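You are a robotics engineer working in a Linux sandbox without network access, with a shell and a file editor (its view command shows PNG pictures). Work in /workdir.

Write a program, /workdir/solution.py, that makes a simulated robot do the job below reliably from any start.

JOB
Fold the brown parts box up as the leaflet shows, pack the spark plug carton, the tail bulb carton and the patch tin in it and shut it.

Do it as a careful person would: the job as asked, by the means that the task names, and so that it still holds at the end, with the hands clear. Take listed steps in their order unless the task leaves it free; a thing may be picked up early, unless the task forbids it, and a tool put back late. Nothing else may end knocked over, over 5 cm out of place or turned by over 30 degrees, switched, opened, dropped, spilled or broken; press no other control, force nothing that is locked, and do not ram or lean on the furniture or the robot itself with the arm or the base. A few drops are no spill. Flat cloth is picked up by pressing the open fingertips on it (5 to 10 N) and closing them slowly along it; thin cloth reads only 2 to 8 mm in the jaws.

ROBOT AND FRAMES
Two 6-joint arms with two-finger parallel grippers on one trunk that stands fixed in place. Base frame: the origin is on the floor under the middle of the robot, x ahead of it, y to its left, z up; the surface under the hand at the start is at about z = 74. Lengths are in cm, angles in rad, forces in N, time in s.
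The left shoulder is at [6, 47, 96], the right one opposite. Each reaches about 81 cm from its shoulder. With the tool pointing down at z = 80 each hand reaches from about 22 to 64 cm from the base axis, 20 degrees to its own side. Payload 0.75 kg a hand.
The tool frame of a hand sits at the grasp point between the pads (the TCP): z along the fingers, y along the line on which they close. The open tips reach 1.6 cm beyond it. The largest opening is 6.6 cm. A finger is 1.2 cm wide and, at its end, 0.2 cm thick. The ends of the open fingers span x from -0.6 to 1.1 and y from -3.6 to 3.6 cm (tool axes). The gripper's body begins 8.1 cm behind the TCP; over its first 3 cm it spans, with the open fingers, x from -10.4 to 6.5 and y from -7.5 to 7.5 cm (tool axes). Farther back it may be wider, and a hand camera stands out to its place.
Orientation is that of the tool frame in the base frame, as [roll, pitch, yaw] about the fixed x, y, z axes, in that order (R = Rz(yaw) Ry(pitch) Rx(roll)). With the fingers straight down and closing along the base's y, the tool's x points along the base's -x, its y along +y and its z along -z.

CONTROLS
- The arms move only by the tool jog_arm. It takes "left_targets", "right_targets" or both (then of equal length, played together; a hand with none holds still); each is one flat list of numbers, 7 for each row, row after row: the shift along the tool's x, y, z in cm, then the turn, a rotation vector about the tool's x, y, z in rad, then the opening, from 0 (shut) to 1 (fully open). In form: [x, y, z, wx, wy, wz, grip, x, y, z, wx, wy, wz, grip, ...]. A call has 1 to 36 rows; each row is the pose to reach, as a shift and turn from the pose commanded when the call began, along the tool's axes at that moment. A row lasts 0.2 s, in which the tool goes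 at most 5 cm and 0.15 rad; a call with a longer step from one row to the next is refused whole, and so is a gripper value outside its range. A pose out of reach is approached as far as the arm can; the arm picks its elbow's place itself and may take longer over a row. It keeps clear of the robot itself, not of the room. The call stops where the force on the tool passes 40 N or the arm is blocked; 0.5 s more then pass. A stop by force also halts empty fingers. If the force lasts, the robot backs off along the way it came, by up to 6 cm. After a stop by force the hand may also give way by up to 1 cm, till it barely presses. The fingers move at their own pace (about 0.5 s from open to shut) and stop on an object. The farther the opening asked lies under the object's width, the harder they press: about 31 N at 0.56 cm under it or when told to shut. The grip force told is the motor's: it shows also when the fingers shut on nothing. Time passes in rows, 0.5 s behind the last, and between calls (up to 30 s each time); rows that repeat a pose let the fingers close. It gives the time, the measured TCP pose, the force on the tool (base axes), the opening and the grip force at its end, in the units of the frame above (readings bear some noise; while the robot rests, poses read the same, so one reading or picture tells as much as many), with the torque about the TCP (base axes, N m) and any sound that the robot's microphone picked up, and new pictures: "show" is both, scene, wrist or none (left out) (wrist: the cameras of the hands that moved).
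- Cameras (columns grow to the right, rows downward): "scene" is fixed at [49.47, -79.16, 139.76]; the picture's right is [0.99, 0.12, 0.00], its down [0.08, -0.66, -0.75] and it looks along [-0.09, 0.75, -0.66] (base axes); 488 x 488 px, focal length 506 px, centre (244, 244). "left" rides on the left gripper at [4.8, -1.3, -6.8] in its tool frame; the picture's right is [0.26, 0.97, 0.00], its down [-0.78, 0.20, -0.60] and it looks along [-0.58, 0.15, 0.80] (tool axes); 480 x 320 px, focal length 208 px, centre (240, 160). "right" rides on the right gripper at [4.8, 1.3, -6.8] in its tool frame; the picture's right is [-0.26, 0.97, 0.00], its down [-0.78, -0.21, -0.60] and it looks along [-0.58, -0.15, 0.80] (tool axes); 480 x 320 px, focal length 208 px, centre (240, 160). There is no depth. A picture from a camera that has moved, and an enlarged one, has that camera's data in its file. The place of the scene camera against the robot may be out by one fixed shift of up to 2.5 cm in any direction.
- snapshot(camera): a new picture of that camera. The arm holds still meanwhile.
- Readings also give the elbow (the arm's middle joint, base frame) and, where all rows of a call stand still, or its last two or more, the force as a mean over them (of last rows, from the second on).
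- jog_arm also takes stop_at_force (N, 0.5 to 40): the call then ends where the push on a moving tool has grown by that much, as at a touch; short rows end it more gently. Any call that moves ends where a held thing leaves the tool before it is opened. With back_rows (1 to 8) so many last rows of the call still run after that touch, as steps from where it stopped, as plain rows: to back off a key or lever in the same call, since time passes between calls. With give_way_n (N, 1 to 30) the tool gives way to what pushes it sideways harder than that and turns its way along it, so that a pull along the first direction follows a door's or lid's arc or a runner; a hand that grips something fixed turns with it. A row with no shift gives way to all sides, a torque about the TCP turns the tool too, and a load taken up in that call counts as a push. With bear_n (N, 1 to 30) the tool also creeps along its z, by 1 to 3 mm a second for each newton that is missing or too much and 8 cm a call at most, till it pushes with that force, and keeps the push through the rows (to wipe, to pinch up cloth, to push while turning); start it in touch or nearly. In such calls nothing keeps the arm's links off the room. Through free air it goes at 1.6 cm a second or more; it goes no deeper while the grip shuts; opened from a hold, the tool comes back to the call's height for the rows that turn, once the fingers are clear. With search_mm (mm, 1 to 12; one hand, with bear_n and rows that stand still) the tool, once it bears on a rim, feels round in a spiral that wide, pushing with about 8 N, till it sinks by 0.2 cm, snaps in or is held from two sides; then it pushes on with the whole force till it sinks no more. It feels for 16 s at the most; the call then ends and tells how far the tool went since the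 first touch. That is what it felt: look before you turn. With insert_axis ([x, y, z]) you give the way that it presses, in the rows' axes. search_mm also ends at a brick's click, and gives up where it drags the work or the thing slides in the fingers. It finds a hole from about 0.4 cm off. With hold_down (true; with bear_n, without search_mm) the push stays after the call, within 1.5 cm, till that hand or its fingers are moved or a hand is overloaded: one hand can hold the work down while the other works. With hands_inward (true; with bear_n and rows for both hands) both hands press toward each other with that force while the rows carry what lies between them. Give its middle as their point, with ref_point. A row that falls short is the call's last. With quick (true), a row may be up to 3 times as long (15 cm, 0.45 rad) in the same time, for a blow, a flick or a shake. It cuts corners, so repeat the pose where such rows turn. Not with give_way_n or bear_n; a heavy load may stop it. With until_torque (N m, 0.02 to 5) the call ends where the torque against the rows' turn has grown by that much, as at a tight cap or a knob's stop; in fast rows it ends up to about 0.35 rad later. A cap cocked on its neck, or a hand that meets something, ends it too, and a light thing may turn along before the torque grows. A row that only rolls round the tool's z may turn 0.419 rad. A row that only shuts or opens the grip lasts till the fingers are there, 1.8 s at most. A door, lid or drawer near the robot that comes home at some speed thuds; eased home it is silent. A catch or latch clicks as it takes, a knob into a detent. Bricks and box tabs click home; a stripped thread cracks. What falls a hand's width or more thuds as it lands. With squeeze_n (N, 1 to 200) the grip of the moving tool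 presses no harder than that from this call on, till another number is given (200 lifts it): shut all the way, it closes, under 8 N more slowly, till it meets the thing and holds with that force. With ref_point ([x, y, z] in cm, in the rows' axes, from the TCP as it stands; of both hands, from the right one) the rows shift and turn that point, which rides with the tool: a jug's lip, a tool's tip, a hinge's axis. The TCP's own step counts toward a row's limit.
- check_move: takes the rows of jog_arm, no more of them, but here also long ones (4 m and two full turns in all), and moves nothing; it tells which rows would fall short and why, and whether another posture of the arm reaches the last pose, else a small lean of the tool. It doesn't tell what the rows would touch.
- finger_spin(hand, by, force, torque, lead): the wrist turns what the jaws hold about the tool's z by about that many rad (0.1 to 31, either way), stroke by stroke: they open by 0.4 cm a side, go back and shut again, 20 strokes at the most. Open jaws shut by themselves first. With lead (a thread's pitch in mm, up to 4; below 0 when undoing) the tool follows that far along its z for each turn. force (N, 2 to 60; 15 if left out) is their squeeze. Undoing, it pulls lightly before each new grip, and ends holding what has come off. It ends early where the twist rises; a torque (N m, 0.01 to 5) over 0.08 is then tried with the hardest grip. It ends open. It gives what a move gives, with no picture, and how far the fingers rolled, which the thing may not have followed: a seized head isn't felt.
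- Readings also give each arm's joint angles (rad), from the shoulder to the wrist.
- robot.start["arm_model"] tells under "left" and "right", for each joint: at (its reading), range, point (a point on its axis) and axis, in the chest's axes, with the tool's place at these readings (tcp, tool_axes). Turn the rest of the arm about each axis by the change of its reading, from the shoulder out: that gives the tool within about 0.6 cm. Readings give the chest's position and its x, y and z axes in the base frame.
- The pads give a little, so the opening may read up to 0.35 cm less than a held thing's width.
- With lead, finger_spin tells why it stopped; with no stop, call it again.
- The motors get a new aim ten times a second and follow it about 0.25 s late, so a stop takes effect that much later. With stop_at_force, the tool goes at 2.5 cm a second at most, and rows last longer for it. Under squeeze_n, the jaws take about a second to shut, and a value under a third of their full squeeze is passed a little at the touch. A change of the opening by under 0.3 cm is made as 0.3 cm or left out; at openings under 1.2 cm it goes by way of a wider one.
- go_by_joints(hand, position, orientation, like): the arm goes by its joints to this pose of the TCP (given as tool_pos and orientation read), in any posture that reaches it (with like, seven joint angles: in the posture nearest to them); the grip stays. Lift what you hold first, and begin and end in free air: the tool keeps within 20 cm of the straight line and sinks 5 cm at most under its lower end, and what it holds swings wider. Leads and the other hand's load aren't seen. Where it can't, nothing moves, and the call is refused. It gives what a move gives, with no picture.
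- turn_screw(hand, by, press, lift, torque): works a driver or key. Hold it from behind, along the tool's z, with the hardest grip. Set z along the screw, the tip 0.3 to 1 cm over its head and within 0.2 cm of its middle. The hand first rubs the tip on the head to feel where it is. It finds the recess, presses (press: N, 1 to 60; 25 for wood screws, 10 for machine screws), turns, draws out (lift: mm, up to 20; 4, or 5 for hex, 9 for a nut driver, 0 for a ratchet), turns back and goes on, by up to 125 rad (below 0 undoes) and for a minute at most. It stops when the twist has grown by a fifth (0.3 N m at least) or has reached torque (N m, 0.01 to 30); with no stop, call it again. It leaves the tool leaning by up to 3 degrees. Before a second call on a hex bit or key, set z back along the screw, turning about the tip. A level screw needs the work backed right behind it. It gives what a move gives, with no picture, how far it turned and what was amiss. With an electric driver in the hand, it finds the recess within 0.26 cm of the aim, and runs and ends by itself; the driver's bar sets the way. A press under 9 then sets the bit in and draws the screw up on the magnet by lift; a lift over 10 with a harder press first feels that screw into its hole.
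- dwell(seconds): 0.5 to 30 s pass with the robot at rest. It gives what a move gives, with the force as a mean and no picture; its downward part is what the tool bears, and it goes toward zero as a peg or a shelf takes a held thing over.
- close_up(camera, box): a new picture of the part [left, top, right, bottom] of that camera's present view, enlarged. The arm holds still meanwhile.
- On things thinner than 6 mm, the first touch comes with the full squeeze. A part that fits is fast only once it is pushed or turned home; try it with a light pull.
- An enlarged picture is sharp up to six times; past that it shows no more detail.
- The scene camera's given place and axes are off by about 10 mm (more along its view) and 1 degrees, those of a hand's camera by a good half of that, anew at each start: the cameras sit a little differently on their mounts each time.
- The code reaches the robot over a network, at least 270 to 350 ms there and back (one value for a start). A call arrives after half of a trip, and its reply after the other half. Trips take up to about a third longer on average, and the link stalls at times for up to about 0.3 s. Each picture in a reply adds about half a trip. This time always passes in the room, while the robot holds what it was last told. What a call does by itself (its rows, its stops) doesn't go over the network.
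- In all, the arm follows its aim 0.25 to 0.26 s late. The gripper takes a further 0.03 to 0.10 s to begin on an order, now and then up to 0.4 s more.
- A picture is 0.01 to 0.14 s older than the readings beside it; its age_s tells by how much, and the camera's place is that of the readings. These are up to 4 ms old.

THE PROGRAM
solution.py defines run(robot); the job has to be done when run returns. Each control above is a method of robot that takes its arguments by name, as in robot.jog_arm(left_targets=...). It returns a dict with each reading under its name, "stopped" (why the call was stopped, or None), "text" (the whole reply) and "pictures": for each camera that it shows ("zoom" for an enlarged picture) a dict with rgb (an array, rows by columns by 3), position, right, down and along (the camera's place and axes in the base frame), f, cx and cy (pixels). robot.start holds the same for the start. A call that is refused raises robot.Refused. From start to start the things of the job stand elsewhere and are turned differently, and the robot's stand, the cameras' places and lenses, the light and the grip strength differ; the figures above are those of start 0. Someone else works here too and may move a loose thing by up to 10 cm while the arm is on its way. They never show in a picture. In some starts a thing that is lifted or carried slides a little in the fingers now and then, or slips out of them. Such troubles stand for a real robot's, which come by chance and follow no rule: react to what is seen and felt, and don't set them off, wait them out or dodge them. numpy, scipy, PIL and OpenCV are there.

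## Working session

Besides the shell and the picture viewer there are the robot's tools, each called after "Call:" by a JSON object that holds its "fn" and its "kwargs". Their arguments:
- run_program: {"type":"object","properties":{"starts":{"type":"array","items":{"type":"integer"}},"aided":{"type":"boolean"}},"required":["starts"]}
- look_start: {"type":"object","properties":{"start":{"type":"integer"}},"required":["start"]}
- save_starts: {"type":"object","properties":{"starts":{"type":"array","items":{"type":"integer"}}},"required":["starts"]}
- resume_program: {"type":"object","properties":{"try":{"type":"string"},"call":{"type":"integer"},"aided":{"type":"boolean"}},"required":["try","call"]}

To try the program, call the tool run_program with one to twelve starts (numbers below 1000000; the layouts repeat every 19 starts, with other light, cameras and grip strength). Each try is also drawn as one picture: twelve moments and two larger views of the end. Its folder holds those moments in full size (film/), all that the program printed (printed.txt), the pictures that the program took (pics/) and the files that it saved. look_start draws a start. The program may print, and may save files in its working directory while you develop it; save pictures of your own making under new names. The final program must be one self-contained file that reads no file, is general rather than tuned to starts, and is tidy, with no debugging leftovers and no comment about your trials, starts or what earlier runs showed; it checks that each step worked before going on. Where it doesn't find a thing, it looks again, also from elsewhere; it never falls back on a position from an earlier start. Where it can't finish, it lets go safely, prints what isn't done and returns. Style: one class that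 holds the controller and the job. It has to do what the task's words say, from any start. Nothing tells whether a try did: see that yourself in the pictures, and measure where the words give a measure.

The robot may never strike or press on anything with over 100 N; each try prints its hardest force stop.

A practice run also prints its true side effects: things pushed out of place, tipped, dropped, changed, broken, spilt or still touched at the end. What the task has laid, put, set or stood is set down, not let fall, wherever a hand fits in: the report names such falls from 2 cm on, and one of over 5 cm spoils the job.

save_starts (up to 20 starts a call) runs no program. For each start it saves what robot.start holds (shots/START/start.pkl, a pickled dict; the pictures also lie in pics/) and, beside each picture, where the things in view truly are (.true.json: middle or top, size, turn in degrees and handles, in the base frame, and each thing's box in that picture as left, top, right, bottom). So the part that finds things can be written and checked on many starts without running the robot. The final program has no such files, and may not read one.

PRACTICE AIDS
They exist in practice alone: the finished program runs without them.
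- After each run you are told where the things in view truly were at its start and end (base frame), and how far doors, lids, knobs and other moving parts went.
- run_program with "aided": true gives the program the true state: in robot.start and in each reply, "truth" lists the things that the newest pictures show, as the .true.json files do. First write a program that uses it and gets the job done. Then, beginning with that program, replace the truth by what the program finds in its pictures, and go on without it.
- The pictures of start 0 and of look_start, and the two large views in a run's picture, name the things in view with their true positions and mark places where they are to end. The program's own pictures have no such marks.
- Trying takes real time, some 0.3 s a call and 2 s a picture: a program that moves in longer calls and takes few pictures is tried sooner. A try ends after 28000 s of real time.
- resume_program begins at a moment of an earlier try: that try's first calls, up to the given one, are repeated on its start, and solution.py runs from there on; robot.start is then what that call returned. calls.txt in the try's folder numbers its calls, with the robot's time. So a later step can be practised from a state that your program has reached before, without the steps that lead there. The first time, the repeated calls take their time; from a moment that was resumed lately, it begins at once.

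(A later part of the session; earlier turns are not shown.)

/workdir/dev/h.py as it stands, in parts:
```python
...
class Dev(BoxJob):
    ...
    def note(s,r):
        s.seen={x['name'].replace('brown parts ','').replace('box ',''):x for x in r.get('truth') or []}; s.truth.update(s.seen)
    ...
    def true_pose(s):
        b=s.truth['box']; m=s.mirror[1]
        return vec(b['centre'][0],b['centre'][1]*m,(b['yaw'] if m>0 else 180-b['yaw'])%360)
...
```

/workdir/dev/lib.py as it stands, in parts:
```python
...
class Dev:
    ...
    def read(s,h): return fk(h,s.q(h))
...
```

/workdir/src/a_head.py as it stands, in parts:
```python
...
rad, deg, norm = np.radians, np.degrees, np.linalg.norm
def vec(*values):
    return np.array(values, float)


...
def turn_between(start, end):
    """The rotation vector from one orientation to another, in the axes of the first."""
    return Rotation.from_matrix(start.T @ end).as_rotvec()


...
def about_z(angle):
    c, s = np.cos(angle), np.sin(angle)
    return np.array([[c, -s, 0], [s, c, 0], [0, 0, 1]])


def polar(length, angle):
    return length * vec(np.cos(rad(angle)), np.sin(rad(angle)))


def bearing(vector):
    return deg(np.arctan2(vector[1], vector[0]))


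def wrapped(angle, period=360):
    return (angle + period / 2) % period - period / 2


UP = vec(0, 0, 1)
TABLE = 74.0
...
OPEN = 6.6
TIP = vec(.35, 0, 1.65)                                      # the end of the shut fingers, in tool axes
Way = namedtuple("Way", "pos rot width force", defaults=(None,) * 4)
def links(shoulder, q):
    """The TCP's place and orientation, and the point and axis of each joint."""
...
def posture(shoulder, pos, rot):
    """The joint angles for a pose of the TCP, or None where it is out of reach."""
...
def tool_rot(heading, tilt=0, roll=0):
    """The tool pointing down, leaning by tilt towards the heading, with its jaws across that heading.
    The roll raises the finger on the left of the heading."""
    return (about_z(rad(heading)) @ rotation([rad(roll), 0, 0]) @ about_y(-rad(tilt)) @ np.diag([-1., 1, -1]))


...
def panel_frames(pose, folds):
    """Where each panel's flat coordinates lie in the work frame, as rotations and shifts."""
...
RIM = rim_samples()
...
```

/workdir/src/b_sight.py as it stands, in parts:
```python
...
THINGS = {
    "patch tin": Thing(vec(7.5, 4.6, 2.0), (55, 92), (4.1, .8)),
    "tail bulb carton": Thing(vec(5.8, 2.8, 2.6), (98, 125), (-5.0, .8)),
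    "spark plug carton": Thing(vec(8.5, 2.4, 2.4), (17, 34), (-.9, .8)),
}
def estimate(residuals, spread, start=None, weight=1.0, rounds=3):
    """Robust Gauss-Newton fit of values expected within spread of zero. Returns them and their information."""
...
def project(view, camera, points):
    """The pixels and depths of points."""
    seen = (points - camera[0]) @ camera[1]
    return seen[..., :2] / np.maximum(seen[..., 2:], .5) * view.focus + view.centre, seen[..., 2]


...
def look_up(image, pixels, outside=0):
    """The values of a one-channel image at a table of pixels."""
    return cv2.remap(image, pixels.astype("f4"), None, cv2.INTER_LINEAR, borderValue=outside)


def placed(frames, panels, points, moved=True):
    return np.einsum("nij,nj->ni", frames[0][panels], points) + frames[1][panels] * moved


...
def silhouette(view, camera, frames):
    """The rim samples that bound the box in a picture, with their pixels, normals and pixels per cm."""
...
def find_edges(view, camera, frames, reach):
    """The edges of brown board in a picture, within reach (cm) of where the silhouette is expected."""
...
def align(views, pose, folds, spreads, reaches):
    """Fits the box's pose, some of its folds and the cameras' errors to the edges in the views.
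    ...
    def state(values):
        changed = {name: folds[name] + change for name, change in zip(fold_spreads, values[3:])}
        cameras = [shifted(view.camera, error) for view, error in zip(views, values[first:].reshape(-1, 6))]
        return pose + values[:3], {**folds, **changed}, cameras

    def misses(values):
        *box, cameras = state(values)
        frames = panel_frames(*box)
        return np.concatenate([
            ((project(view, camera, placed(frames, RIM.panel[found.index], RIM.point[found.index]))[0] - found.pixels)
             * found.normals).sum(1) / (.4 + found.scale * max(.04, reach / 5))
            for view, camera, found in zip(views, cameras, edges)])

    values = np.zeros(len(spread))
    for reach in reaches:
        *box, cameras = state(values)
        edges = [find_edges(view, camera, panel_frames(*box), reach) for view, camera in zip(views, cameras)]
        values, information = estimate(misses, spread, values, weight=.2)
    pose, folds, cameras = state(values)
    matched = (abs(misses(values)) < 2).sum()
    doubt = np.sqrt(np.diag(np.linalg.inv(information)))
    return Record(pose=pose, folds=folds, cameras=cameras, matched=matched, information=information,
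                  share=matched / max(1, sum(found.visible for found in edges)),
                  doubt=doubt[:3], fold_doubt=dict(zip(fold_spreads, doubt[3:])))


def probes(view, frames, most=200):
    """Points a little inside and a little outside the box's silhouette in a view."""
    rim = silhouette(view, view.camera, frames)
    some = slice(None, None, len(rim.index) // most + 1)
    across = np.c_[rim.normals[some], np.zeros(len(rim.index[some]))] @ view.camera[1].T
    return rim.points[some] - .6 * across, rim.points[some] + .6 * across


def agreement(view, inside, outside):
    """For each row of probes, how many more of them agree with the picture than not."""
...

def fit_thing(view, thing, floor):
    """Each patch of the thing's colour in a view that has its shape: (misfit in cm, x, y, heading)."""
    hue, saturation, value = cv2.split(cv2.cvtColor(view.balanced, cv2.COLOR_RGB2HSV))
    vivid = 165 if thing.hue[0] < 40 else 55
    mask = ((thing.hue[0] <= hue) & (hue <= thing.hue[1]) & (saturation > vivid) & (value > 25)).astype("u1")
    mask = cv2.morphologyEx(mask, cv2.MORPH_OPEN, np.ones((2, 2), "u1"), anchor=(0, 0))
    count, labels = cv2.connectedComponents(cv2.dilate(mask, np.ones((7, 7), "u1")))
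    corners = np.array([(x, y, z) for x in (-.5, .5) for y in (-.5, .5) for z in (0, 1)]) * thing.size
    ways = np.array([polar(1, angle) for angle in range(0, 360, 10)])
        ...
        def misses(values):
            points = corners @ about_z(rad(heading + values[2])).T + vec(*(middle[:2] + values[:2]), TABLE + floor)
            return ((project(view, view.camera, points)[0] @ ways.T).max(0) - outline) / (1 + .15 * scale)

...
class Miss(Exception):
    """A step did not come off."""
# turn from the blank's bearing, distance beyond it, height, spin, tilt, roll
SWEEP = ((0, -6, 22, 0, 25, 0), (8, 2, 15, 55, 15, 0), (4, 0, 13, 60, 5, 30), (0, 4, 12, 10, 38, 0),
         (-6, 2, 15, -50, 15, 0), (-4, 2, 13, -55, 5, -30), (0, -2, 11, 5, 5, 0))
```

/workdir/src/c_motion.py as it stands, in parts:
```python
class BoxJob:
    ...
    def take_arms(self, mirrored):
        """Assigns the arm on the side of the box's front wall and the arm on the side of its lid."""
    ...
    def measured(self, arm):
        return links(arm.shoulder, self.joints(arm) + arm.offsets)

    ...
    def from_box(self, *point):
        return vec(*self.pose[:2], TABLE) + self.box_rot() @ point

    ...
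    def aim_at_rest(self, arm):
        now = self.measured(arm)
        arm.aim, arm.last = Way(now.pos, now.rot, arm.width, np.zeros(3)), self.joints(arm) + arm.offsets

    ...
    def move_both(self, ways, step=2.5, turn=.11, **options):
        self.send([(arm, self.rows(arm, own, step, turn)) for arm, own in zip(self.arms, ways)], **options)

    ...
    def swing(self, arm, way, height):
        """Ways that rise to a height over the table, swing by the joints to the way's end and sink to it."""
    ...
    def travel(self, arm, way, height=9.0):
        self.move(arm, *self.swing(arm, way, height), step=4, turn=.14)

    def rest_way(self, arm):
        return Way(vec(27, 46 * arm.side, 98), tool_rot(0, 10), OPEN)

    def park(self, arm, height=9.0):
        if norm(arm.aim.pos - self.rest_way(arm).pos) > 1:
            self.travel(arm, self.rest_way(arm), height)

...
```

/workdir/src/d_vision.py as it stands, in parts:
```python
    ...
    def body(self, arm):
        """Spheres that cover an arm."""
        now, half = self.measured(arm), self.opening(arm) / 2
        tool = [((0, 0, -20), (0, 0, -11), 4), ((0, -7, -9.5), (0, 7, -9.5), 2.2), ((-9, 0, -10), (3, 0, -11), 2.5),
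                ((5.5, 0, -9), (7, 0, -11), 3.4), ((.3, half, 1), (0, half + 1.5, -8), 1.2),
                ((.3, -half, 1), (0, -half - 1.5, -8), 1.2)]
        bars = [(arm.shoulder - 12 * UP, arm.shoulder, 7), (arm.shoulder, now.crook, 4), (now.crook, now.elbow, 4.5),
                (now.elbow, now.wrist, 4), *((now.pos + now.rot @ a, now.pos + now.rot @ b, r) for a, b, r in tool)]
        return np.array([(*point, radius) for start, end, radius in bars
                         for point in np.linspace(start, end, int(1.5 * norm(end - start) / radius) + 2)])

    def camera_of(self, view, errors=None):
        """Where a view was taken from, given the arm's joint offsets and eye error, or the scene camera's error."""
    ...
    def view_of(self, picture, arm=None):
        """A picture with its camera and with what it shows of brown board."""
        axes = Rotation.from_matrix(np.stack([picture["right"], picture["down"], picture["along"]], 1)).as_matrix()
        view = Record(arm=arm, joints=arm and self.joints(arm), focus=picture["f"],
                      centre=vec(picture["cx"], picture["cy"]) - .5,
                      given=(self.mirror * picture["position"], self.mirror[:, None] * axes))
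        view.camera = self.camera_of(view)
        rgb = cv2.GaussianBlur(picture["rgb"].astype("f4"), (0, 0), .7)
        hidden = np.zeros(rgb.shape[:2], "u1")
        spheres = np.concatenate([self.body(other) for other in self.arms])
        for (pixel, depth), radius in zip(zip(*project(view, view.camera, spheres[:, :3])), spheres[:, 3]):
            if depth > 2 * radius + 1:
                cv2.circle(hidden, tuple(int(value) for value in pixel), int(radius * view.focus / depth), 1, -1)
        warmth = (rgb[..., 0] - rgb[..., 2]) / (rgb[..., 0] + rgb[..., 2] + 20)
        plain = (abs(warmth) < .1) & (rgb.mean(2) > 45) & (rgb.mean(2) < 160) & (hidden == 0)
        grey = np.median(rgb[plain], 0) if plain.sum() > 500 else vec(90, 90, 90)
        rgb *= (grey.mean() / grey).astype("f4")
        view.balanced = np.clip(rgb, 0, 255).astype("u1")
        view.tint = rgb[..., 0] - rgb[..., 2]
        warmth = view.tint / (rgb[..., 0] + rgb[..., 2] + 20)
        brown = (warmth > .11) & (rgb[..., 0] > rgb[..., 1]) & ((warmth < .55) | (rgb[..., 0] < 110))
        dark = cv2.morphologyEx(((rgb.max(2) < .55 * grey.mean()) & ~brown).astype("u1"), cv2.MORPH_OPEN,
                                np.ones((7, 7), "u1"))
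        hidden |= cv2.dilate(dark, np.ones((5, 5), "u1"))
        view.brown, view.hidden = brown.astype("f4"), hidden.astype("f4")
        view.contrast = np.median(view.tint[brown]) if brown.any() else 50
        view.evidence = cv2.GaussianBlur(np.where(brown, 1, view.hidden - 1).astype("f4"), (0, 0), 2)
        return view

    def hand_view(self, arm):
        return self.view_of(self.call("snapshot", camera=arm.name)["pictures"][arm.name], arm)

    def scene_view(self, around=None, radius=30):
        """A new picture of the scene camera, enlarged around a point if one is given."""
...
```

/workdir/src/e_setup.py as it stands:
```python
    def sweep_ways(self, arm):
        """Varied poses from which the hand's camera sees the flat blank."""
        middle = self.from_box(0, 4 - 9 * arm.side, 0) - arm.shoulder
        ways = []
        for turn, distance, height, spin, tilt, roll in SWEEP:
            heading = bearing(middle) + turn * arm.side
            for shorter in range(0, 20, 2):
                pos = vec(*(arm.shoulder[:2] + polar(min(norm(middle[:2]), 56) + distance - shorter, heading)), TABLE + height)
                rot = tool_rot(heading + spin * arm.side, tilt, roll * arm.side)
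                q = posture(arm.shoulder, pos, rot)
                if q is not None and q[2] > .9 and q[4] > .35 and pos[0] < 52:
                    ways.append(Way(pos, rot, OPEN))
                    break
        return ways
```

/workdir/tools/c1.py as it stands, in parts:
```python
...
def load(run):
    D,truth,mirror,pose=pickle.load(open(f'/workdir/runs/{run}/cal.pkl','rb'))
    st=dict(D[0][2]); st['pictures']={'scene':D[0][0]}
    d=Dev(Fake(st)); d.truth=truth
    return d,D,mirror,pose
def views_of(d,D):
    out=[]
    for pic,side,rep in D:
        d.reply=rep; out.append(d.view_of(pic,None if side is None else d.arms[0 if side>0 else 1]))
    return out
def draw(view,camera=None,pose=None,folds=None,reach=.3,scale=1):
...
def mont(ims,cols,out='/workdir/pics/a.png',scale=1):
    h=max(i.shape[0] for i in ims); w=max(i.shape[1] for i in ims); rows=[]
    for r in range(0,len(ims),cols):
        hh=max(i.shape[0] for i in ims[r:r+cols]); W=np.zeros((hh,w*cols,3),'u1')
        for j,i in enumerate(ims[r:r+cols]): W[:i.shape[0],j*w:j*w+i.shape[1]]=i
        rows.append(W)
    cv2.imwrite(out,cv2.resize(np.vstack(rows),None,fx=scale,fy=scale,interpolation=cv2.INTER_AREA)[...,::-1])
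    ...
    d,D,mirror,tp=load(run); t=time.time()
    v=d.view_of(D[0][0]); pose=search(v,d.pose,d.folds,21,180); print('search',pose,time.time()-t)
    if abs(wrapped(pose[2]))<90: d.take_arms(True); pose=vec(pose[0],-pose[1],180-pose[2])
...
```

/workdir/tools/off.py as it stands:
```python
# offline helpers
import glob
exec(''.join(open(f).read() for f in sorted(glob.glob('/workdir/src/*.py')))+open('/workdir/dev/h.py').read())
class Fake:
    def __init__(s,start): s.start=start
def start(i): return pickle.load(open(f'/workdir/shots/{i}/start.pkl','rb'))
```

View /workdir/pics/a.png

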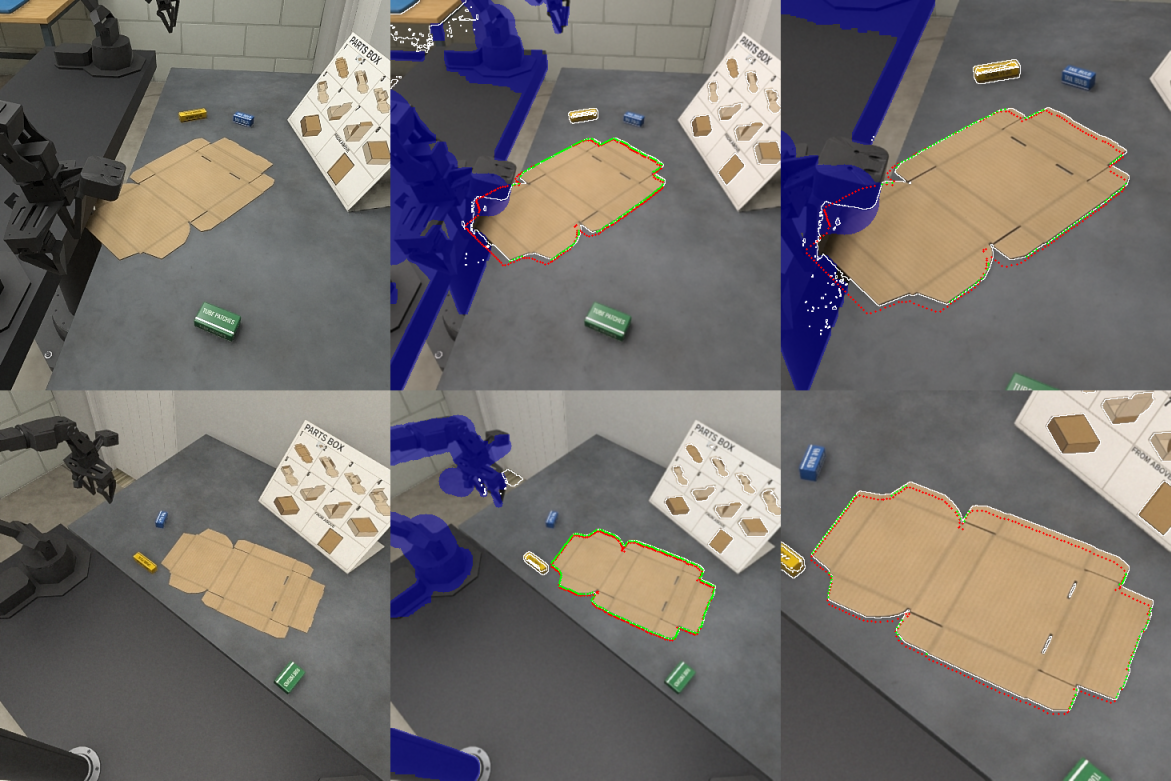

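```bash
cd /workdir; python3 - <<'E'
s=open('src/b_sight.py').read()
i=s.index('def probes'); j=s.index('def fit_thing')
s=s[:i]+'''def agreement(view, pose, folds, shifts):
    """For each shift of the box, how many points on both sides of its silhouette agree with the picture."""
    rim = silhouette(view, view.camera, panel_frames(pose, folds))
    some = slice(None, None, len(rim.index) // 150 + 1)
    across = np.c_[rim.normals[some], np.zeros(len(rim.index[some]))] @ view.camera[1].T
    score = np.zeros(len(shifts))
    for side in (-1, 1) if len(across) else ():
        pixels, depths = project(view, view.camera, rim.points[some] + .6 * side * across + shifts[:, None])
        score -= side * (look_up(view.evidence, pixels) * (depths > 2)).sum(1) * some.step
    return score


def search(views, pose, folds, span, turn):
    """The pose within span (cm) and turn (degrees) at which the box's silhouette fits the views best."""
    for spacing in (1.5, .5):
        grid, turns = (step * np.arange(-(most // step), most // step + 1)
                       for most, step in ((span, spacing), (turn, 3 * spacing)))
        shifts = np.array([(x, y, 0) for x in grid for y in grid])
        scores = np.array([sum(agreement(view, pose + angle * UP, folds, shifts) for view in views) for angle in turns])
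        angle, shift = np.unravel_index(scores.argmax(), scores.shape)
        pose, span, turn = pose + shifts[shift] + turns[angle] * UP, 1.5, 4.5
    return pose


'''+s[j:]
open('src/b_sight.py','w').write(s)
s=open('src/d_vision.py').read()
s=s.replace("""((-9, 0, -10), (3, 0, -11), 2.5),
                ((5.5, 0, -9), (7, 0, -11), 3.4), ""","""((-8, 0, -11), (3, 0, -11), 2.5),
                ((-10, 0, -11), (-11, 0, -13), 4), """)
open('src/d_vision.py','w').write(s)
E
sed -i 's/search(v,/search([v],/g' tools/c1.py
cat > /tmp/t.py <<'E'
__name__='x'
exec(open('/workdir/tools/c1.py').read())
ims=[]
for run in ('071_start0','071_start2','071_start11'):
    d,D,m,tp=load(run); V=views_of(d,D[:2]); 
    if m[1]<0: tp=vec(tp[0],-tp[1],180-tp[2])
    t=time.time(); p=search(V[:1],d.pose,d.folds,21,180); print(p,tp,time.time()-t)
    for v in V:
        f=align([v],p,d.folds,(vec(2,2,5),{},[vec(1,1,1,.017,.017,.017)]),(1.5,.8,.4,.2,.2)); 
        e=find_edges(v,f.cameras[0],panel_frames(f.pose,f.folds),.4); fr=panel_frames(f.pose,f.folds)
        r=((e.pixels-project(v,f.cameras[0],placed(fr,RIM.panel[e.index],RIM.point[e.index]))[0])*e.normals).sum(1)
        print(f.pose,f.share,f.matched,len(r),e.visible,'px',r.mean(),r.std(),'scale',e.scale.mean(),f.cameras[0][0]-v.camera[0])
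    ims+=[draw(V[0],V[0].camera,tp,d.folds),draw(V[1],f.cameras[0],f.pose,d.folds,scale=3)[500:988,900:1388]]
mont(ims,2,scale=.8)
E
python3 /tmp/t.py
```

```text
[ 41.5   2.  141. ] [ 41.    0.4 140. ] 2.445439100265503
[ 41.19   2.72 140.08] 0.17204301075268819 32 183 186 px -0.005338415114149035 0.24351427637576167 scale 4.984229261030459 [ 0.08 -0.18  0.7 ]
[ 41.17   2.77 140.06] 0.06315789473684211 12 185 189 px -0.023381192022092323 0.2796906403755351 scale 8.05745703213129 [ 0.08 -0.19  0.78]
[47.5  2.  13.5] [46.4  1.6 13. ] 2.187575578689575
[46.29  1.82 12.86] 0.3062015503875969 79 249 258 px 0.008472163334046993 0.2090059366136091 scale 3.9516667750328844 [ 0.3   0.05 -0.41]
[46.35  1.87 12.83] 0.22868217054263565 59 252 258 px -0.010475870063543842 0.3158180956278375 scale 8.231941702313613 [ 0.29  0.03 -0.46]
[ 45.    6.5 178.5] [ 44.5   6.3 180. ] 2.597311496734619
[ 44.91   6.16 179.22] 0.7636363636363637 210 269 275 px 0.0011011349877471063 0.24408272945650253 scale 4.8640104681937615 [ 0.02  0.09 -1.29]
[ 44.98   6.24 179.23] 0.6290909090909091 173 273 275 px -0.018269309944523086 0.37703390216485433 scale 8.246348404769119 [ 0.    0.06 -1.44]
```

View /workdir/pics/a.png

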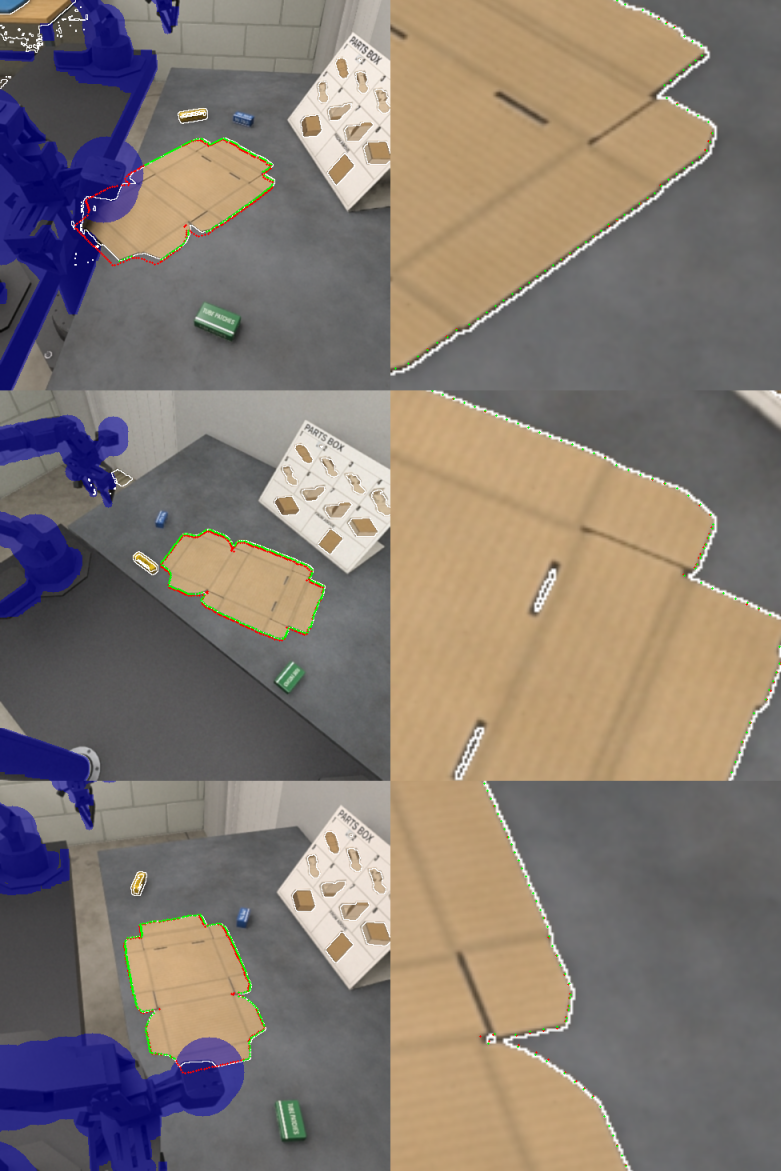

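```bash
cd /workdir; python3 - <<'E'
s=open('src/b_sight.py').read()
s=s.replace("""    pose, folds, cameras = state(values)
    matched = (abs(misses(values)) < 2).sum()
""","""    matched = (abs(misses(values)) < 2).sum()
    pose, folds, cameras = state(values)
""")
open('src/b_sight.py','w').write(s)
E
cat > /tmp/t.py <<'E'
__name__='x'
exec(open('/workdir/tools/c1.py').read())
d,D,m,tp=load('071_start2'); V=views_of(d,D[:2]); v=V[0]; print(v.camera[0])
im=cv2.resize(D[0][0]['rgb'][0:170,0:200],None,fx=4,fy=4,interpolation=cv2.INTER_CUBIC)
now=d.measured(d.arms[0]); print(now.pos,now.rot, d.reply['left_tool_pos'])
for p,c in(((0,0,0),(255,0,0)),((-10,0,-11),(0,255,0)),((4.8,0,-6.8),(0,0,255)),((0,0,-20),(255,255,0)),((-10,0,-5),(0,255,255))):
    px=project(v,v.camera,now.pos+now.rot@p)[0]; cv2.circle(im,tuple(int(x*4) for x in px),4,c,-1)
mont([im],1,scale=.7)
E
python3 /tmp/t.py
```

```text
[ -8.43 -20.26 157.86]
[26.94 46.13 97.81] [[-0.99  0.    0.16]
 [ 0.    1.    0.  ]
 [-0.16  0.01 -0.99]] [26.99, 46.1, 97.83]
```

View /workdir/pics/a.png

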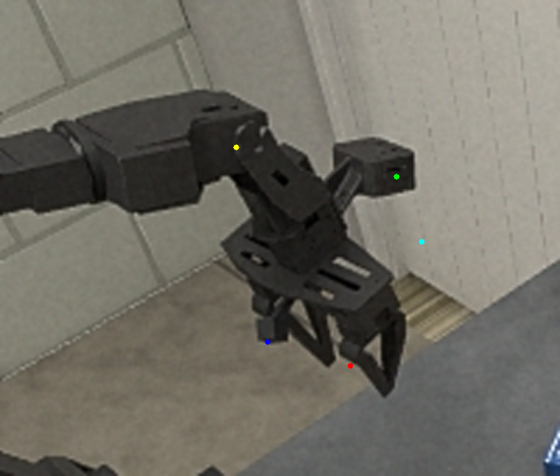

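```bash
cd /workdir; python3 - <<'E'
s=open('src/d_vision.py').read()
s=s.replace("""((-10, 0, -11), (-11, 0, -13), 4), ""","""((-8, 0, -11), (-9, 0, -12), 4), ((5, 0, -8), (4, 0, -10), 1.8),
                """)
s=s.replace("brown = (warmth > .11) & (rgb[..., 0] > rgb[..., 1]) & ((warmth < .55) | (rgb[..., 0] < 110))","brown = (warmth > .11) & (rgb[..., 0] > rgb[..., 1]) & (warmth < .5) & (view.tint > 22)")
open('src/d_vision.py','w').write(s)
s=open('src/e_setup.py').read()
s+='''    def sighting(self, view):
        """Where a view's camera stands against the flat blank, and the weights of that finding."""
        pose = search([view], self.pose, self.folds, 6, 9)
        fit = align([view], pose, self.folds, (np.full(3, 1e-3), {}, [vec(3, 3, 3, .15, .15, .15)]),
                    (2, 1.2, .7, .4, .2, .2))
        doubt = np.linalg.inv(fit.information)[3:, 3:] + np.diag(vec(.06, .06, .06, .002, .002, .002) ** 2)
        return Record(view=view, pose=pose, camera=fit.cameras[0], good=fit.share > .75 and fit.matched > 30,
                      weights=np.linalg.cholesky(np.linalg.inv(doubt)).T)

    def calibrate(self, sightings):
        """Fits the blank's pose and the errors of the joints and the cameras to the sightings."""
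        hand = np.r_[np.full(6, .045), .4, .4, .5, .008, .008, .008]
        spread = np.r_[5, 5, 8, 1.5, 1.5, 1.5, .015, .015, .015, hand, hand]
        errors = {None: slice(3, 9), self.front_arm.name: slice(9, 21), self.lid_arm.name: slice(21, 33)}

        def misses(values):
            pose, result = self.pose + values[:3], []
            for seen in sightings:
                place, axes = self.camera_of(seen.view, values[errors[seen.view.arm and seen.view.arm.name]])
                turn = about_z(rad(seen.pose[2] - pose[2]))
                place = turn @ (place - vec(*pose[:2], 0)) + vec(*seen.pose[:2], 0)
                spin = seen.camera[1] @ turn_between(seen.camera[1], turn @ axes)
                result.append(seen.weights @ np.r_[place - seen.camera[0], spin] / 2)
            return np.concatenate(result)

        values, information = estimate(misses, spread, weight=4, rounds=10)
        self.pose, self.scene_error = self.pose + values[:3], values[errors[None]]
        for arm in self.arms:
            arm.offsets, arm.eye = values[errors[arm.name]].reshape(2, 6)
            self.aim_at_rest(arm)
        return information

'''
open('src/e_setup.py','w').write(s)
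E
cat > tools/c2.py <<'E'
_n=__name__; __name__='x'
exec(open('/workdir/tools/c1.py').read())
def cal(run,verbose=True):
    d,D,mirror,tp=load(run); t=time.time()
    pose=search([d.view_of(D[0][0])],d.pose,d.folds,21,180)
    if abs(wrapped(pose[2]))<90: d.take_arms(True); pose=vec(pose[0],-pose[1],180-pose[2])
    d.pose=pose; V=views_of(d,D); S=[d.sighting(v) for v in V[1:]]; G=[s for s in S if s.good]
    info=d.calibrate(G); sd=np.sqrt(np.diag(np.linalg.inv(info)))
    if verbose:
        print(run,'good',len(G),len(S),'pose err',d.pose-tp,'sd',sd[:3],'scene',d.scene_error*[1,1,1,57,57,57],'%.1fs'%(time.time()-t))
        for a,o in zip(d.arms,(9,21)): print('  ',a.name,deg(a.offsets),deg(sd[o:o+6]),a.eye*[1,1,1,57,57,57],sd[o+6:o+9])
        out=[]
        for s in S:
            v=s.view; v.camera=d.camera_of(v); f=align([v],d.pose,d.folds,(vec(2,2,5),{},[np.full(6,1e-5)]),(1,.5,.3,.2)); out.append('(%.2f %.2f %.1f|%.2f)'%(*(f.pose-d.pose),f.share))
        print('  ',' '.join(out))
    return d,D,V,tp
if _n=='__main__':
    for run in sys.argv[1:]: cal(run)
E
python3 tools/c2.py 071_start0 071_start2 071_start11
```

```text
071_start0 good 14 14 pose err [-0.02 -0.41 -0.1 ] sd [0.15 0.14 0.22] scene [-0.21 -2.94  1.11 -0.07  0.42 -0.14] 7.1s
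   left [ 1.09  0.06 -0.47 -4.87 -0.89  0.66] [0.16 0.4  0.67 0.13 0.48 0.49] [-0.41  0.06  1.07  0.1  -0.02  0.03] [0.11 0.09 0.12]
   right [-0.46 -0.07  0.21 -0.49  0.68 -3.62] [0.23 0.35 0.46 0.2  0.36 0.55] [-0.6  -0.09  0.47  0.2   0.38 -0.12] [0.14 0.1  0.12]
   (0.01 0.01 0.0|0.99) (0.02 -0.01 -0.0|0.99) (0.07 -0.05 0.2|0.98) (0.02 -0.02 -0.1|1.00) (-0.04 0.09 -0.2|1.00) (-0.02 0.00 -0.1|0.93) (0.02 -0.04 0.1|0.75) (-0.05 -0.01 0.1|1.00) (0.03 0.00 -0.0|1.00) (0.01 -0.00 -0.0|0.96) (-0.01 0.00 0.0|0.98) (-0.01 -0.08 -0.1|0.98) (0.01 0.03 0.0|0.87) (0.01 0.04 -0.0|0.96)
071_start2 good 13 14 pose err [-0.28  1.46  0.84] sd [0.15 0.18 0.2 ] scene [-0.17  1.   -0.43 -0.2   0.45  0.67] 8.6s
   right [ 0.36 -2.58  3.33  0.75 -1.58 -3.11] [0.19 0.4  0.56 0.18 0.32 0.51] [-0.45 -0.16  0.31 -0.91 -0.13 -0.07] [0.12 0.13 0.17]
   left [ 0.    1.67 -2.03  3.26  1.4   2.35] [0.19 0.36 0.54 0.2  0.37 0.5 ] [-0.34 -0.15  0.05  0.15 -0.12  0.08] [0.12 0.12 0.16]
   (0.10 -0.23 -0.0|0.98) (-0.29 -0.33 0.6|0.84) (0.70 -0.39 -0.4|0.98) (0.43 -0.05 -0.1|1.00) (0.73 -0.56 0.1|0.98) (-0.19 -1.42 -0.2|0.87) (-0.63 -0.41 -0.5|0.65) (0.15 -0.53 -0.1|1.00) (-0.79 0.22 0.4|0.98) (-0.76 0.80 -0.3|0.96) (-0.62 1.10 -1.1|1.00) (-0.73 -0.73 -0.2|0.85) (-0.11 -0.73 -0.3|0.68) (-0.99 0.28 0.1|1.00)
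071_start11 good 14 14 pose err [-0.6  -0.36 -0.7 ] sd [0.15 0.15 0.19] scene [-1.   -0.41 -1.61  0.49 -0.26  0.07] 9.5s
   left [ 0.93 -0.74  0.54 -4.32  1.07  3.26] [0.19 0.43 0.66 0.14 0.47 0.5 ] [ 0.35 -0.11 -0.32  0.69 -0.13  0.1 ] [0.13 0.1  0.14]
   right [-0.94 -0.53  0.84  1.3   2.13 -2.33] [0.17 0.35 0.51 0.14 0.3  0.49] [-0.1   0.16 -0.19  0.22 -0.4  -0.1 ] [0.1  0.09 0.12]
   (-0.00 -0.02 0.0|0.99) (0.01 0.06 -0.1|1.00) (-0.00 -0.00 -0.0|1.00) (-0.12 0.01 0.1|1.00) (0.01 0.06 0.1|0.98) (-0.05 -0.01 0.3|1.00) (-0.01 -0.07 0.0|1.00) (-0.08 -0.09 -0.0|0.99) (0.05 0.02 -0.1|1.00) (0.03 0.07 -0.1|1.00) (0.04 -0.03 0.0|0.94) (0.05 0.03 0.0|1.00) (-0.02 0.06 -0.0|1.00) (0.04 0.03 -0.1|1.01)
```

```bash
cd /workdir; python3 - <<'E'
s=open('src/e_setup.py').read()
s=s.replace("spin = seen.camera[1] @ turn_between(seen.camera[1], turn @ axes)","spin = turn_between(np.eye(3), turn @ axes @ seen.camera[1].T)")
open('src/e_setup.py','w').write(s)
E
cat > /tmp/t.py <<'E'
__name__='x'
exec(open('/workdir/tools/c2.py').read())
ims=[]
for run in ('071_start0','071_start2','071_start11'):
    d,D,V,tp=cal(run,run=='071_start2')
    for a in d.arms:
        idx=[i for i,v in enumerate(V) if v.arm is a]; mx=np.max([D[i][0]['rgb'] for i in idx],0); v=V[idx[0]]
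        now=links(a.shoulder,v.joints+a.offsets); im=cv2.resize(mx[80:200,140:350],None,fx=3,fy=3,interpolation=cv2.INTER_CUBIC)
        for y in(-3.3,3.3):
            for x in(-.15,.85):
                p=now.pos+now.rot@(x,y,1.65)
                for cam,c in((d.camera_of(v),(255,0,0)),(d.camera_of(v,np.r_[a.offsets,np.zeros(6)]),(0,255,255))):
                    px=(project(v,cam,p)[0]-(140,80)+.5)*3; cv2.circle(im,tuple(int(k) for k in px),2,c,-1)
        ims.append(im)
mont(ims,2,scale=.9)
E
python3 /tmp/t.py
```

```text
071_start2 good 13 14 pose err [-0.2  -0.08 -0.61] sd [0.16 0.16 0.22] scene [ 0.41  0.81 -0.46 -0.1   0.46 -0.69] 8.9s
   right [-0.88  0.07  0.21  1.33 -1.3  -3.2 ] [0.18 0.4  0.58 0.15 0.34 0.51] [-0.32  0.37 -0.46 -0.48  0.   -0.13] [0.11 0.1  0.14]
   left [-1.81 -0.13  0.16  3.45  1.49  2.01] [0.21 0.41 0.55 0.15 0.37 0.5 ] [-0.61 -0.16  0.41  0.35 -0.58  0.06] [0.11 0.1  0.14]
   (0.02 0.01 0.0|0.98) (-0.01 0.06 -0.0|0.99) (0.02 -0.00 0.1|0.98) (-0.04 0.01 0.4|1.00) (0.02 -0.02 0.0|1.00) (0.01 -0.08 -0.0|1.00) (-0.01 0.02 -0.0|0.99) (-0.04 -0.04 0.0|1.00) (-0.03 -0.05 -0.0|0.98) (0.03 0.02 -0.1|1.00) (0.10 0.01 -0.2|1.00) (0.02 0.06 0.0|1.00) (0.01 -0.02 0.0|1.00) (-0.01 0.03 0.0|1.00)
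```

View /workdir/pics/a.png

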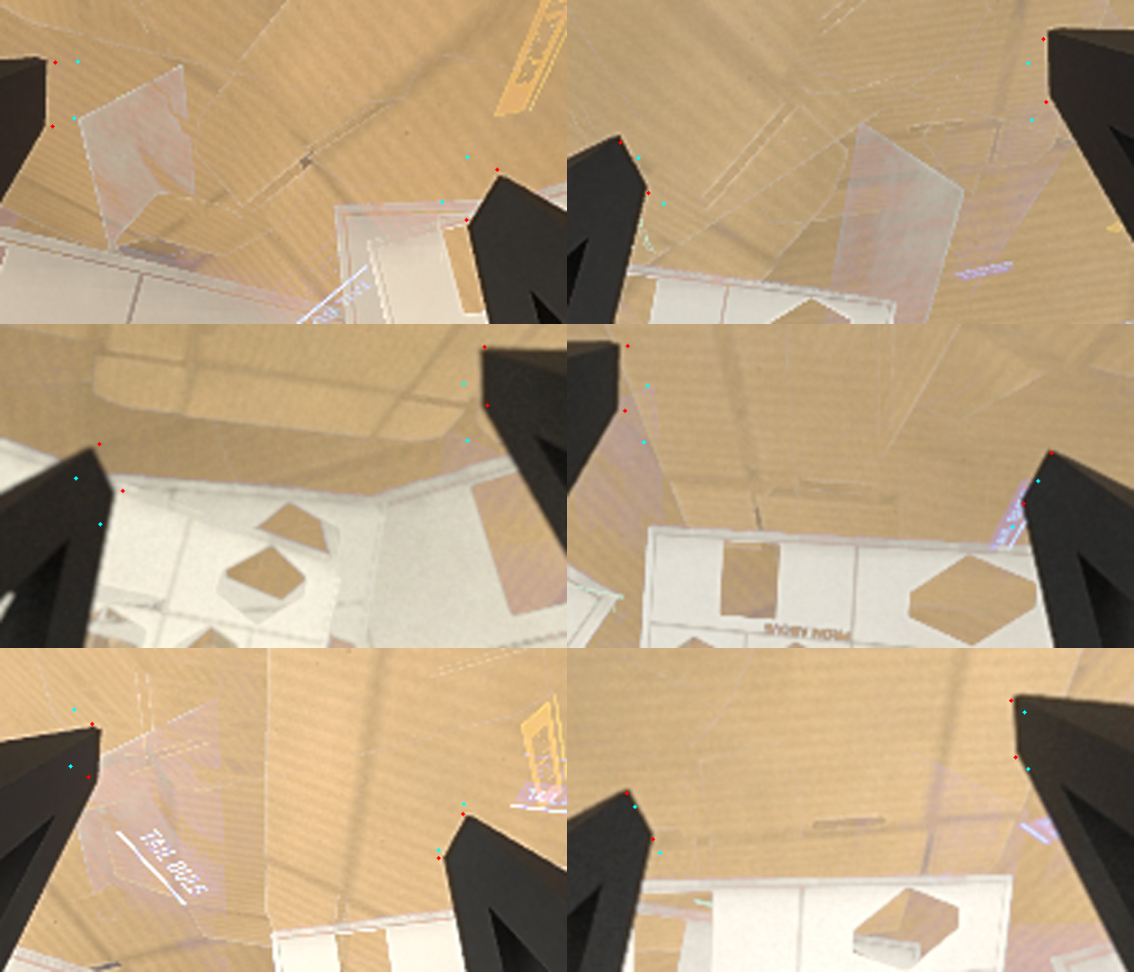

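```bash
cd /workdir; cat > src/e_setup.py <<'E'
    # --------------------------------------------------------------------------------------- calibration

    def find_blank(self):
        """Finds the flat blank in the scene picture and assigns the arms to its ends."""
        for attempt in range(3):
            self.move_both([self.swing(arm, self.rest_way(arm, 6 * attempt), 9) for arm in self.arms], step=4, turn=.14)
            self.pose = search([self.scene_view()], vec(43, 5, 180), self.folds, 24, 180)
            seen = self.sighting(self.scene_view(self.from_box(0, 6, 0)))
            if seen.good:
                break
        else:
            raise Miss("the flat box was not found")
        if abs(wrapped(self.pose[2])) < 90:
            self.pose = vec(self.pose[0], -self.pose[1], 180 - self.pose[2])
            self.take_arms(mirrored=True)
        self.pose[2] %= 360

    def sweep_ways(self, arm):
        """Varied poses from which the hand's camera sees the flat blank."""
        middle = self.from_box(0, 4 - 9 * arm.side, 0) - arm.shoulder
        for turn, distance, height, spin, tilt, roll in SWEEP:
            heading = bearing(middle) + turn * arm.side
            rot = tool_rot(heading + spin * arm.side, tilt, roll * arm.side)
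            for reach in min(norm(middle[:2]), 56) + distance - np.arange(0, 20, 2):
                pos = vec(*(arm.shoulder[:2] + polar(reach, heading)), TABLE + height)
                q = posture(arm.shoulder, pos, rot)
                if q is not None and q[2] > .9 and q[4] > .35 and pos[0] < 52:
                    yield Way(pos, rot, OPEN)
                    break

    def sighting(self, view):
        """Where a view's camera stands against the flat blank, and the weights of that finding."""
        pose = search([view], self.pose, self.folds, 7.5, 9)
        fit = align([view], pose, self.folds, (np.full(3, 1e-3), {}, [vec(3, 3, 3, .15, .15, .15)]),
                    (2, 1.2, .7, .4, .2, .2))
        doubt = np.linalg.inv(fit.information)[3:, 3:] + np.diag(vec(.06, .06, .06, .002, .002, .002) ** 2)
        return Record(view=view, pose=pose, camera=fit.cameras[0], good=fit.share > .75 and fit.matched > 30,
                      weights=np.linalg.cholesky(np.linalg.inv(doubt)).T)

    def fingertip_misses(self, views):
        """A function of an arm's errors: by how many pixels its open fingertips miss their outline in its views."""
        view, arm = views[0], views[0].arm
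        brightest = np.max([other.balanced.max(2) for other in views], 0)
        dark = np.argwhere(brightest < .5 * np.median(brightest))[:, ::-1]

        def finger(side, errors):
            now = links(arm.shoulder, view.joints + errors[:6])
            points = np.array([(-.15, 3.3, TIP[2]), (.85, 3.3, TIP[2]), (.35, 4, -1)]) * (1, side, 1)
            return project(view, self.camera_of(view, errors), now.pos + points @ now.rot.T)[0]

        tips = []
        for side in (-1, 1):
            *corners, root = finger(side, np.zeros(12))
            tip = np.mean(corners, 0)
            ways = np.array([polar(1, bearing(tip - root) + angle) for angle in (-40, -20, 0, 20, 40)])
            near = dark[norm(dark - tip, axis=1) < 45]
            if len(near) > 100:
                tips.append((side, ways, (near @ ways.T).max(0) + .7))
        return lambda errors: [(finger(side, errors)[:2] @ ways.T).max(0) - outline for side, ways, outline in tips]

    def fit_errors(self, sightings):
        """Fits the blank's pose and the errors of the joints and the cameras to the sightings."""
        hand = np.r_[np.full(6, .045), .4, .4, .5, .008, .008, .008]
        spread = np.r_[5, 5, 8, 1.5, 1.5, 1.5, .015, .015, .015, hand, hand]
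        share = {None: slice(3, 9), self.front_arm.name: slice(9, 21), self.lid_arm.name: slice(21, 33)}
        fingers = {arm.name: self.fingertip_misses([seen.view for seen in sightings if seen.view.arm is arm])
                   for arm in self.arms}

        def misses(values):
            pose = self.pose + values[:3]
            result = [miss / 3 for name, tips in fingers.items() for miss in tips(values[share[name]])]
            for seen in sightings:
                place, axes = self.camera_of(seen.view, values[share[seen.view.arm and seen.view.arm.name]])
                turn = about_z(rad(seen.pose[2] - pose[2]))
                place = turn @ (place - vec(*pose[:2], 0)) + vec(*seen.pose[:2], 0)
                spin = turn_between(np.eye(3), turn @ axes @ seen.camera[1].T)
                result.append(seen.weights @ np.r_[place - seen.camera[0], spin] / 2)
            return np.concatenate(result)

        values = estimate(misses, spread, weight=4, rounds=12)[0]
        self.pose, self.scene_error = self.pose + values[:3], values[share[None]]
        for arm in self.arms:
            arm.offsets, arm.eye = values[share[arm.name]].reshape(2, 6)
            self.aim_at_rest(arm)

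    def calibrate(self):
        """Looks at the flat blank from many poses, to learn where the hands and the cameras truly are."""
        sightings = [self.sighting(self.scene_view(self.from_box(0, 6, 0)))]
        for arm in self.arms:
            for attempt in range(2):
                for way in self.sweep_ways(arm):
                    self.travel(arm, way._replace(pos=way.pos + 4 * attempt * UP))
                    sightings.append(self.sighting(self.hand_view(arm)))
                if sum(seen.good for seen in sightings if seen.view.arm is arm) > 3:
                    break
            else:
                raise Miss("a hand's camera does not make out the flat box")
            self.park(arm)
        self.fit_errors([seen for seen in sightings if seen.good])

E
python3 - <<'E'
s=open('/workdir/src/c_motion.py').read()
s=s.replace("""    def rest_way(self, arm):
        return Way(vec(27, 46 * arm.side, 98), tool_rot(0, 10), OPEN)""","""    def rest_way(self, arm, higher=0):
        return Way(vec(27, 46 * arm.side, 98 + higher), tool_rot(0, 10), OPEN)""")
open('/workdir/src/c_motion.py','w').write(s)
s=open('/workdir/src/b_sight.py').read()
i=s.index('SWEEP = (')
s=s[:i]+'''SWEEP = ((0, -12, 22, 0, 15, 0), (8, -4, 15, 55, 10, 0), (4, -4, 13, 60, 5, 30), (0, 0, 12, 10, 35, 0),
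         (-6, 0, 15, -50, 15, 0), (-4, 0, 13, -55, 5, -30), (0, -8, 11, 5, 5, 0), (0, -4, 20, 0, 10, 0))


'''
open('/workdir/src/b_sight.py','w').write(s)
E
cat > tools/c2.py <<'E'
_n=__name__; __name__='x'
exec(open('/workdir/tools/c1.py').read())
def cal(run,verbose=True):
    d,D,mirror,tp=load(run); t=time.time()
    pose=search([d.view_of(D[0][0])],d.pose,d.folds,21,180)
    if abs(wrapped(pose[2]))<90: d.take_arms(True); pose=vec(pose[0],-pose[1],180-pose[2])
    d.pose=pose; V=views_of(d,D); S=[d.sighting(v) for v in V[1:]]; G=[s for s in S if s.good]
    d.fit_errors(G)
    if verbose:
        print(run,'good',len(G),len(S),'pose err',d.pose-tp,'scene',d.scene_error*[1,1,1,57,57,57],'%.1fs'%(time.time()-t))
        for a,o in zip(d.arms,(9,21)): print('  ',a.name,deg(a.offsets),a.eye*[1,1,1,57,57,57],np.concatenate(d.fingertip_misses([v for v in V if v.arm is a])(np.r_[a.offsets,a.eye])).round(1))
        out=[]
        for s in S:
            v=s.view; v.camera=d.camera_of(v); f=align([v],d.pose,d.folds,(vec(2,2,5),{},[np.full(6,1e-5)]),(1,.5,.3,.2)); out.append(f.pose-d.pose)
        print('   rms',np.sqrt(np.mean(np.square(out),0)),'max',np.abs(out).max(0))
    return d,D,V,tp
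if _n=='__main__':
    for run in sys.argv[1:]: cal(run)
E
python3 tools/c2.py 071_start0 071_start2 071_start11
```

```text
071_start0 good 14 14 pose err [-0.03 -0.33 -0.04] scene [-0.16 -2.86  1.11 -0.07  0.42 -0.09] 9.6s
   left [ 1.16 -0.36  0.07 -4.89 -1.12  1.01] [-0.42  0.08  1.22  0.2   0.02 -0.24] [-1.6 -0.5  0.3  0.8  0.7  0.7  0.1  0.4  0.6  0.7]
   right [-0.33 -0.18  0.43 -0.53  0.44 -3.44] [-0.7  -0.15  0.47  0.17  0.52 -0.22] [-0.2 -0.2 -0.1 -0.2  0.7  0.   0.2  0.5  0.3 -0.7]
   rms [0.04 0.04 0.08] max [0.09 0.06 0.17]
071_start2 good 13 14 pose err [-0.24 -0.1  -0.64] scene [ 0.38  0.83 -0.46 -0.1   0.46 -0.72] 10.3s
   right [-0.83 -0.15  0.47  1.29 -1.46 -3.15] [-0.32  0.3  -0.35 -0.51  0.08 -0.09] [-0.5  0.3  0.3  0.1 -0.1 -0.2  0.3  0.6  0.4  1.2]
   left [-1.75 -0.31  0.33  3.46  1.42  2.16] [-0.62 -0.27  0.46  0.27 -0.52 -0.05] [ 0.5 -0.7 -0.1 -0.1 -0.1 -0.5  0.3  0.5  0.6 -0.1]
   rms [0.06 0.04 0.1 ] max [0.1  0.08 0.24]
071_start11 good 14 14 pose err [-0.59 -0.38 -0.72] scene [-1.   -0.43 -1.6   0.49 -0.26  0.06] 9.6s
   left [ 1.   -0.57  0.23 -4.31  1.3   3.24] [ 0.42 -0.22 -0.32  0.6  -0.2   0.16] [ 0.   0.3  0.1 -0.3 -1.2  0.6 -0.5  0.2  0.1 -0.1]
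   right [-0.93 -0.56  0.92  1.31  2.08 -2.19] [-0.12  0.1  -0.2   0.2  -0.38 -0.24] [-0.2 -0.2 -0.1 -0.5  0.6 -0.2  0.3  0.5  0.3 -0.3]
   rms [0.05 0.06 0.1 ] max [0.1  0.13 0.26]
```

```bash
cd /workdir; ls shots | tr '\n' ' '; cat > tools/lay.py <<'E'
exec(open('/workdir/tools/off.py').read())
import json
def layout(i):
    T=[]
    for f in glob.glob(f'/workdir/shots/{i}/pics/*.true.json'):
        tr=json.load(open(f)); T+=tr if isinstance(tr,list) else tr['things']
    d=Dev(Fake(start(i))); d.note({'truth':T})
    if abs(wrapped(d.true_pose()[2]))<90: d.take_arms(True)
    d.pose=d.true_pose(); m=d.mirror[1]
    return d,{n:vec(d.truth[n]['centre'][0],d.truth[n]['centre'][1]*m,d.truth[n]['yaw']*m) for n in THINGS if n in d.truth}
if __name__=='__main__':
  for i in range(19):
    d,it=layout(i); s=f'{i:2d} {"M" if d.mirror[1]<0 else " "} {d.pose.round()}'
    for n,p in it.items():
        sh=vec(6,47*np.sign(p[1])); s+=f' | {n[:5]} ({p[0]:.0f},{p[1]:.0f}) r{norm(p[:2]-sh):.0f} a{wrapped(p[2]-bearing(p[:2]-sh),180):.0f}'
    print(s)
  print([ (k,v) for k,v in d.truth['patch tin'].items()])
E
python3 tools/lay.py
```

```text
0 1 10 11 12 13 14 15 16 17 18 2 3 4 5 6 7 8 9  0   [ 41.   0. 140.] | patch (48,-41) r43 a-26 | tail  (51,30) r48 a-3 | spark (35,30) r33 a54
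 1   [ 41.  -0. 144.] | patch (42,-43) r36 a-40 | tail  (44,29) r42 a2 | spark (30,33) r28 a70
 2 M [ 46.  -2. 167.] | patch (27,22) r33 a53 | tail  (46,-44) r40 a-33 | spark (28,-34) r26 a59
 3   [ 45.   3. 192.] | patch (31,-24) r34 a-40 | tail  (47,32) r43 a-75 | spark (37,37) r33 a43
 4   [ 47.   9. 155.] | patch (55,-28) r52 a-22 | tail  (43,35) r39 a-17 | spark (34,35) r31 a63
 5   [ 45.  17. 150.] | patch (48,-30) r46 a-36 | tail  (54,43) r48 a45 | spark (29,37) r25 a73
 6   [ 47.   9. 149.] | patch (50,-29) r48 a20 | tail  (58,36) r53 a-80 | spark (38,33) r34 a-89
 7   [ 39.  11. 211.] | patch (42,-25) r42 a-43 | tail  (59,39) r54 a85 | spark (33,52) r27 a71
 8   [ 41.  -2. 203.] | patch (49,-42) r43 a58 | tail  (48,28) r46 a29 | spark (38,39) r33 a29
 9   [ 44.   6. 188.] | patch (43,-36) r39 a33 | tail  (42,47) r36 a47 | spark (57,32) r53 a-28
10 M [ 44.   3. 165.] | patch (53,36) r48 a-26 | tail  (41,-37) r36 a23 | spark (59,-29) r56 a-23
11   [ 44.   6. 180.] | patch (55,-40) r49 a71 | tail  (65,19) r65 a86 | spark (38,43) r32 a74
12 M [ 42.   6. 172.] | patch (34,42) r28 a8 | tail  (54,-29) r51 a79 | spark (27,-34) r25 a-24
13   [ 45.  20. 152.] | patch (43,-30) r41 a13 | tail  (40,43) r34 a71 | spark (54,46) r48 a88
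14 M [ 41.   0. 152.] | patch (48,29) r46 a-66 | tail  (52,-31) r48 a26 | spark (40,-37) r35 a-9
15   [ 40.   0. 197.] | patch (30,-38) r26 a-42 | tail  (36,29) r35 a-40 | spark (39,39) r34 a-11
16   [ 44.  13. 140.] | patch (58,-23) r57 a-76 | tail  (61,39) r56 a-38 | spark (66,32) r61 a39
17   [ 40.   4. 200.] | patch (34,-31) r32 a-84 | tail  (47,35) r42 a-31 | spark (32,31) r31 a-53
18   [ 46.  21. 167.] | patch (47,-32) r44 a46 | tail  (51,46) r45 a-35 | spark (70,34) r65 a86
[('name', 'patch tin'), ('centre', [47.0, -32.1, 75.0]), ('size', [7.5, 4.6, 2.0]), ('yaw', -114.0), ('tilt', 0), ('foot_top_z', [74.0, 76.0])]
```

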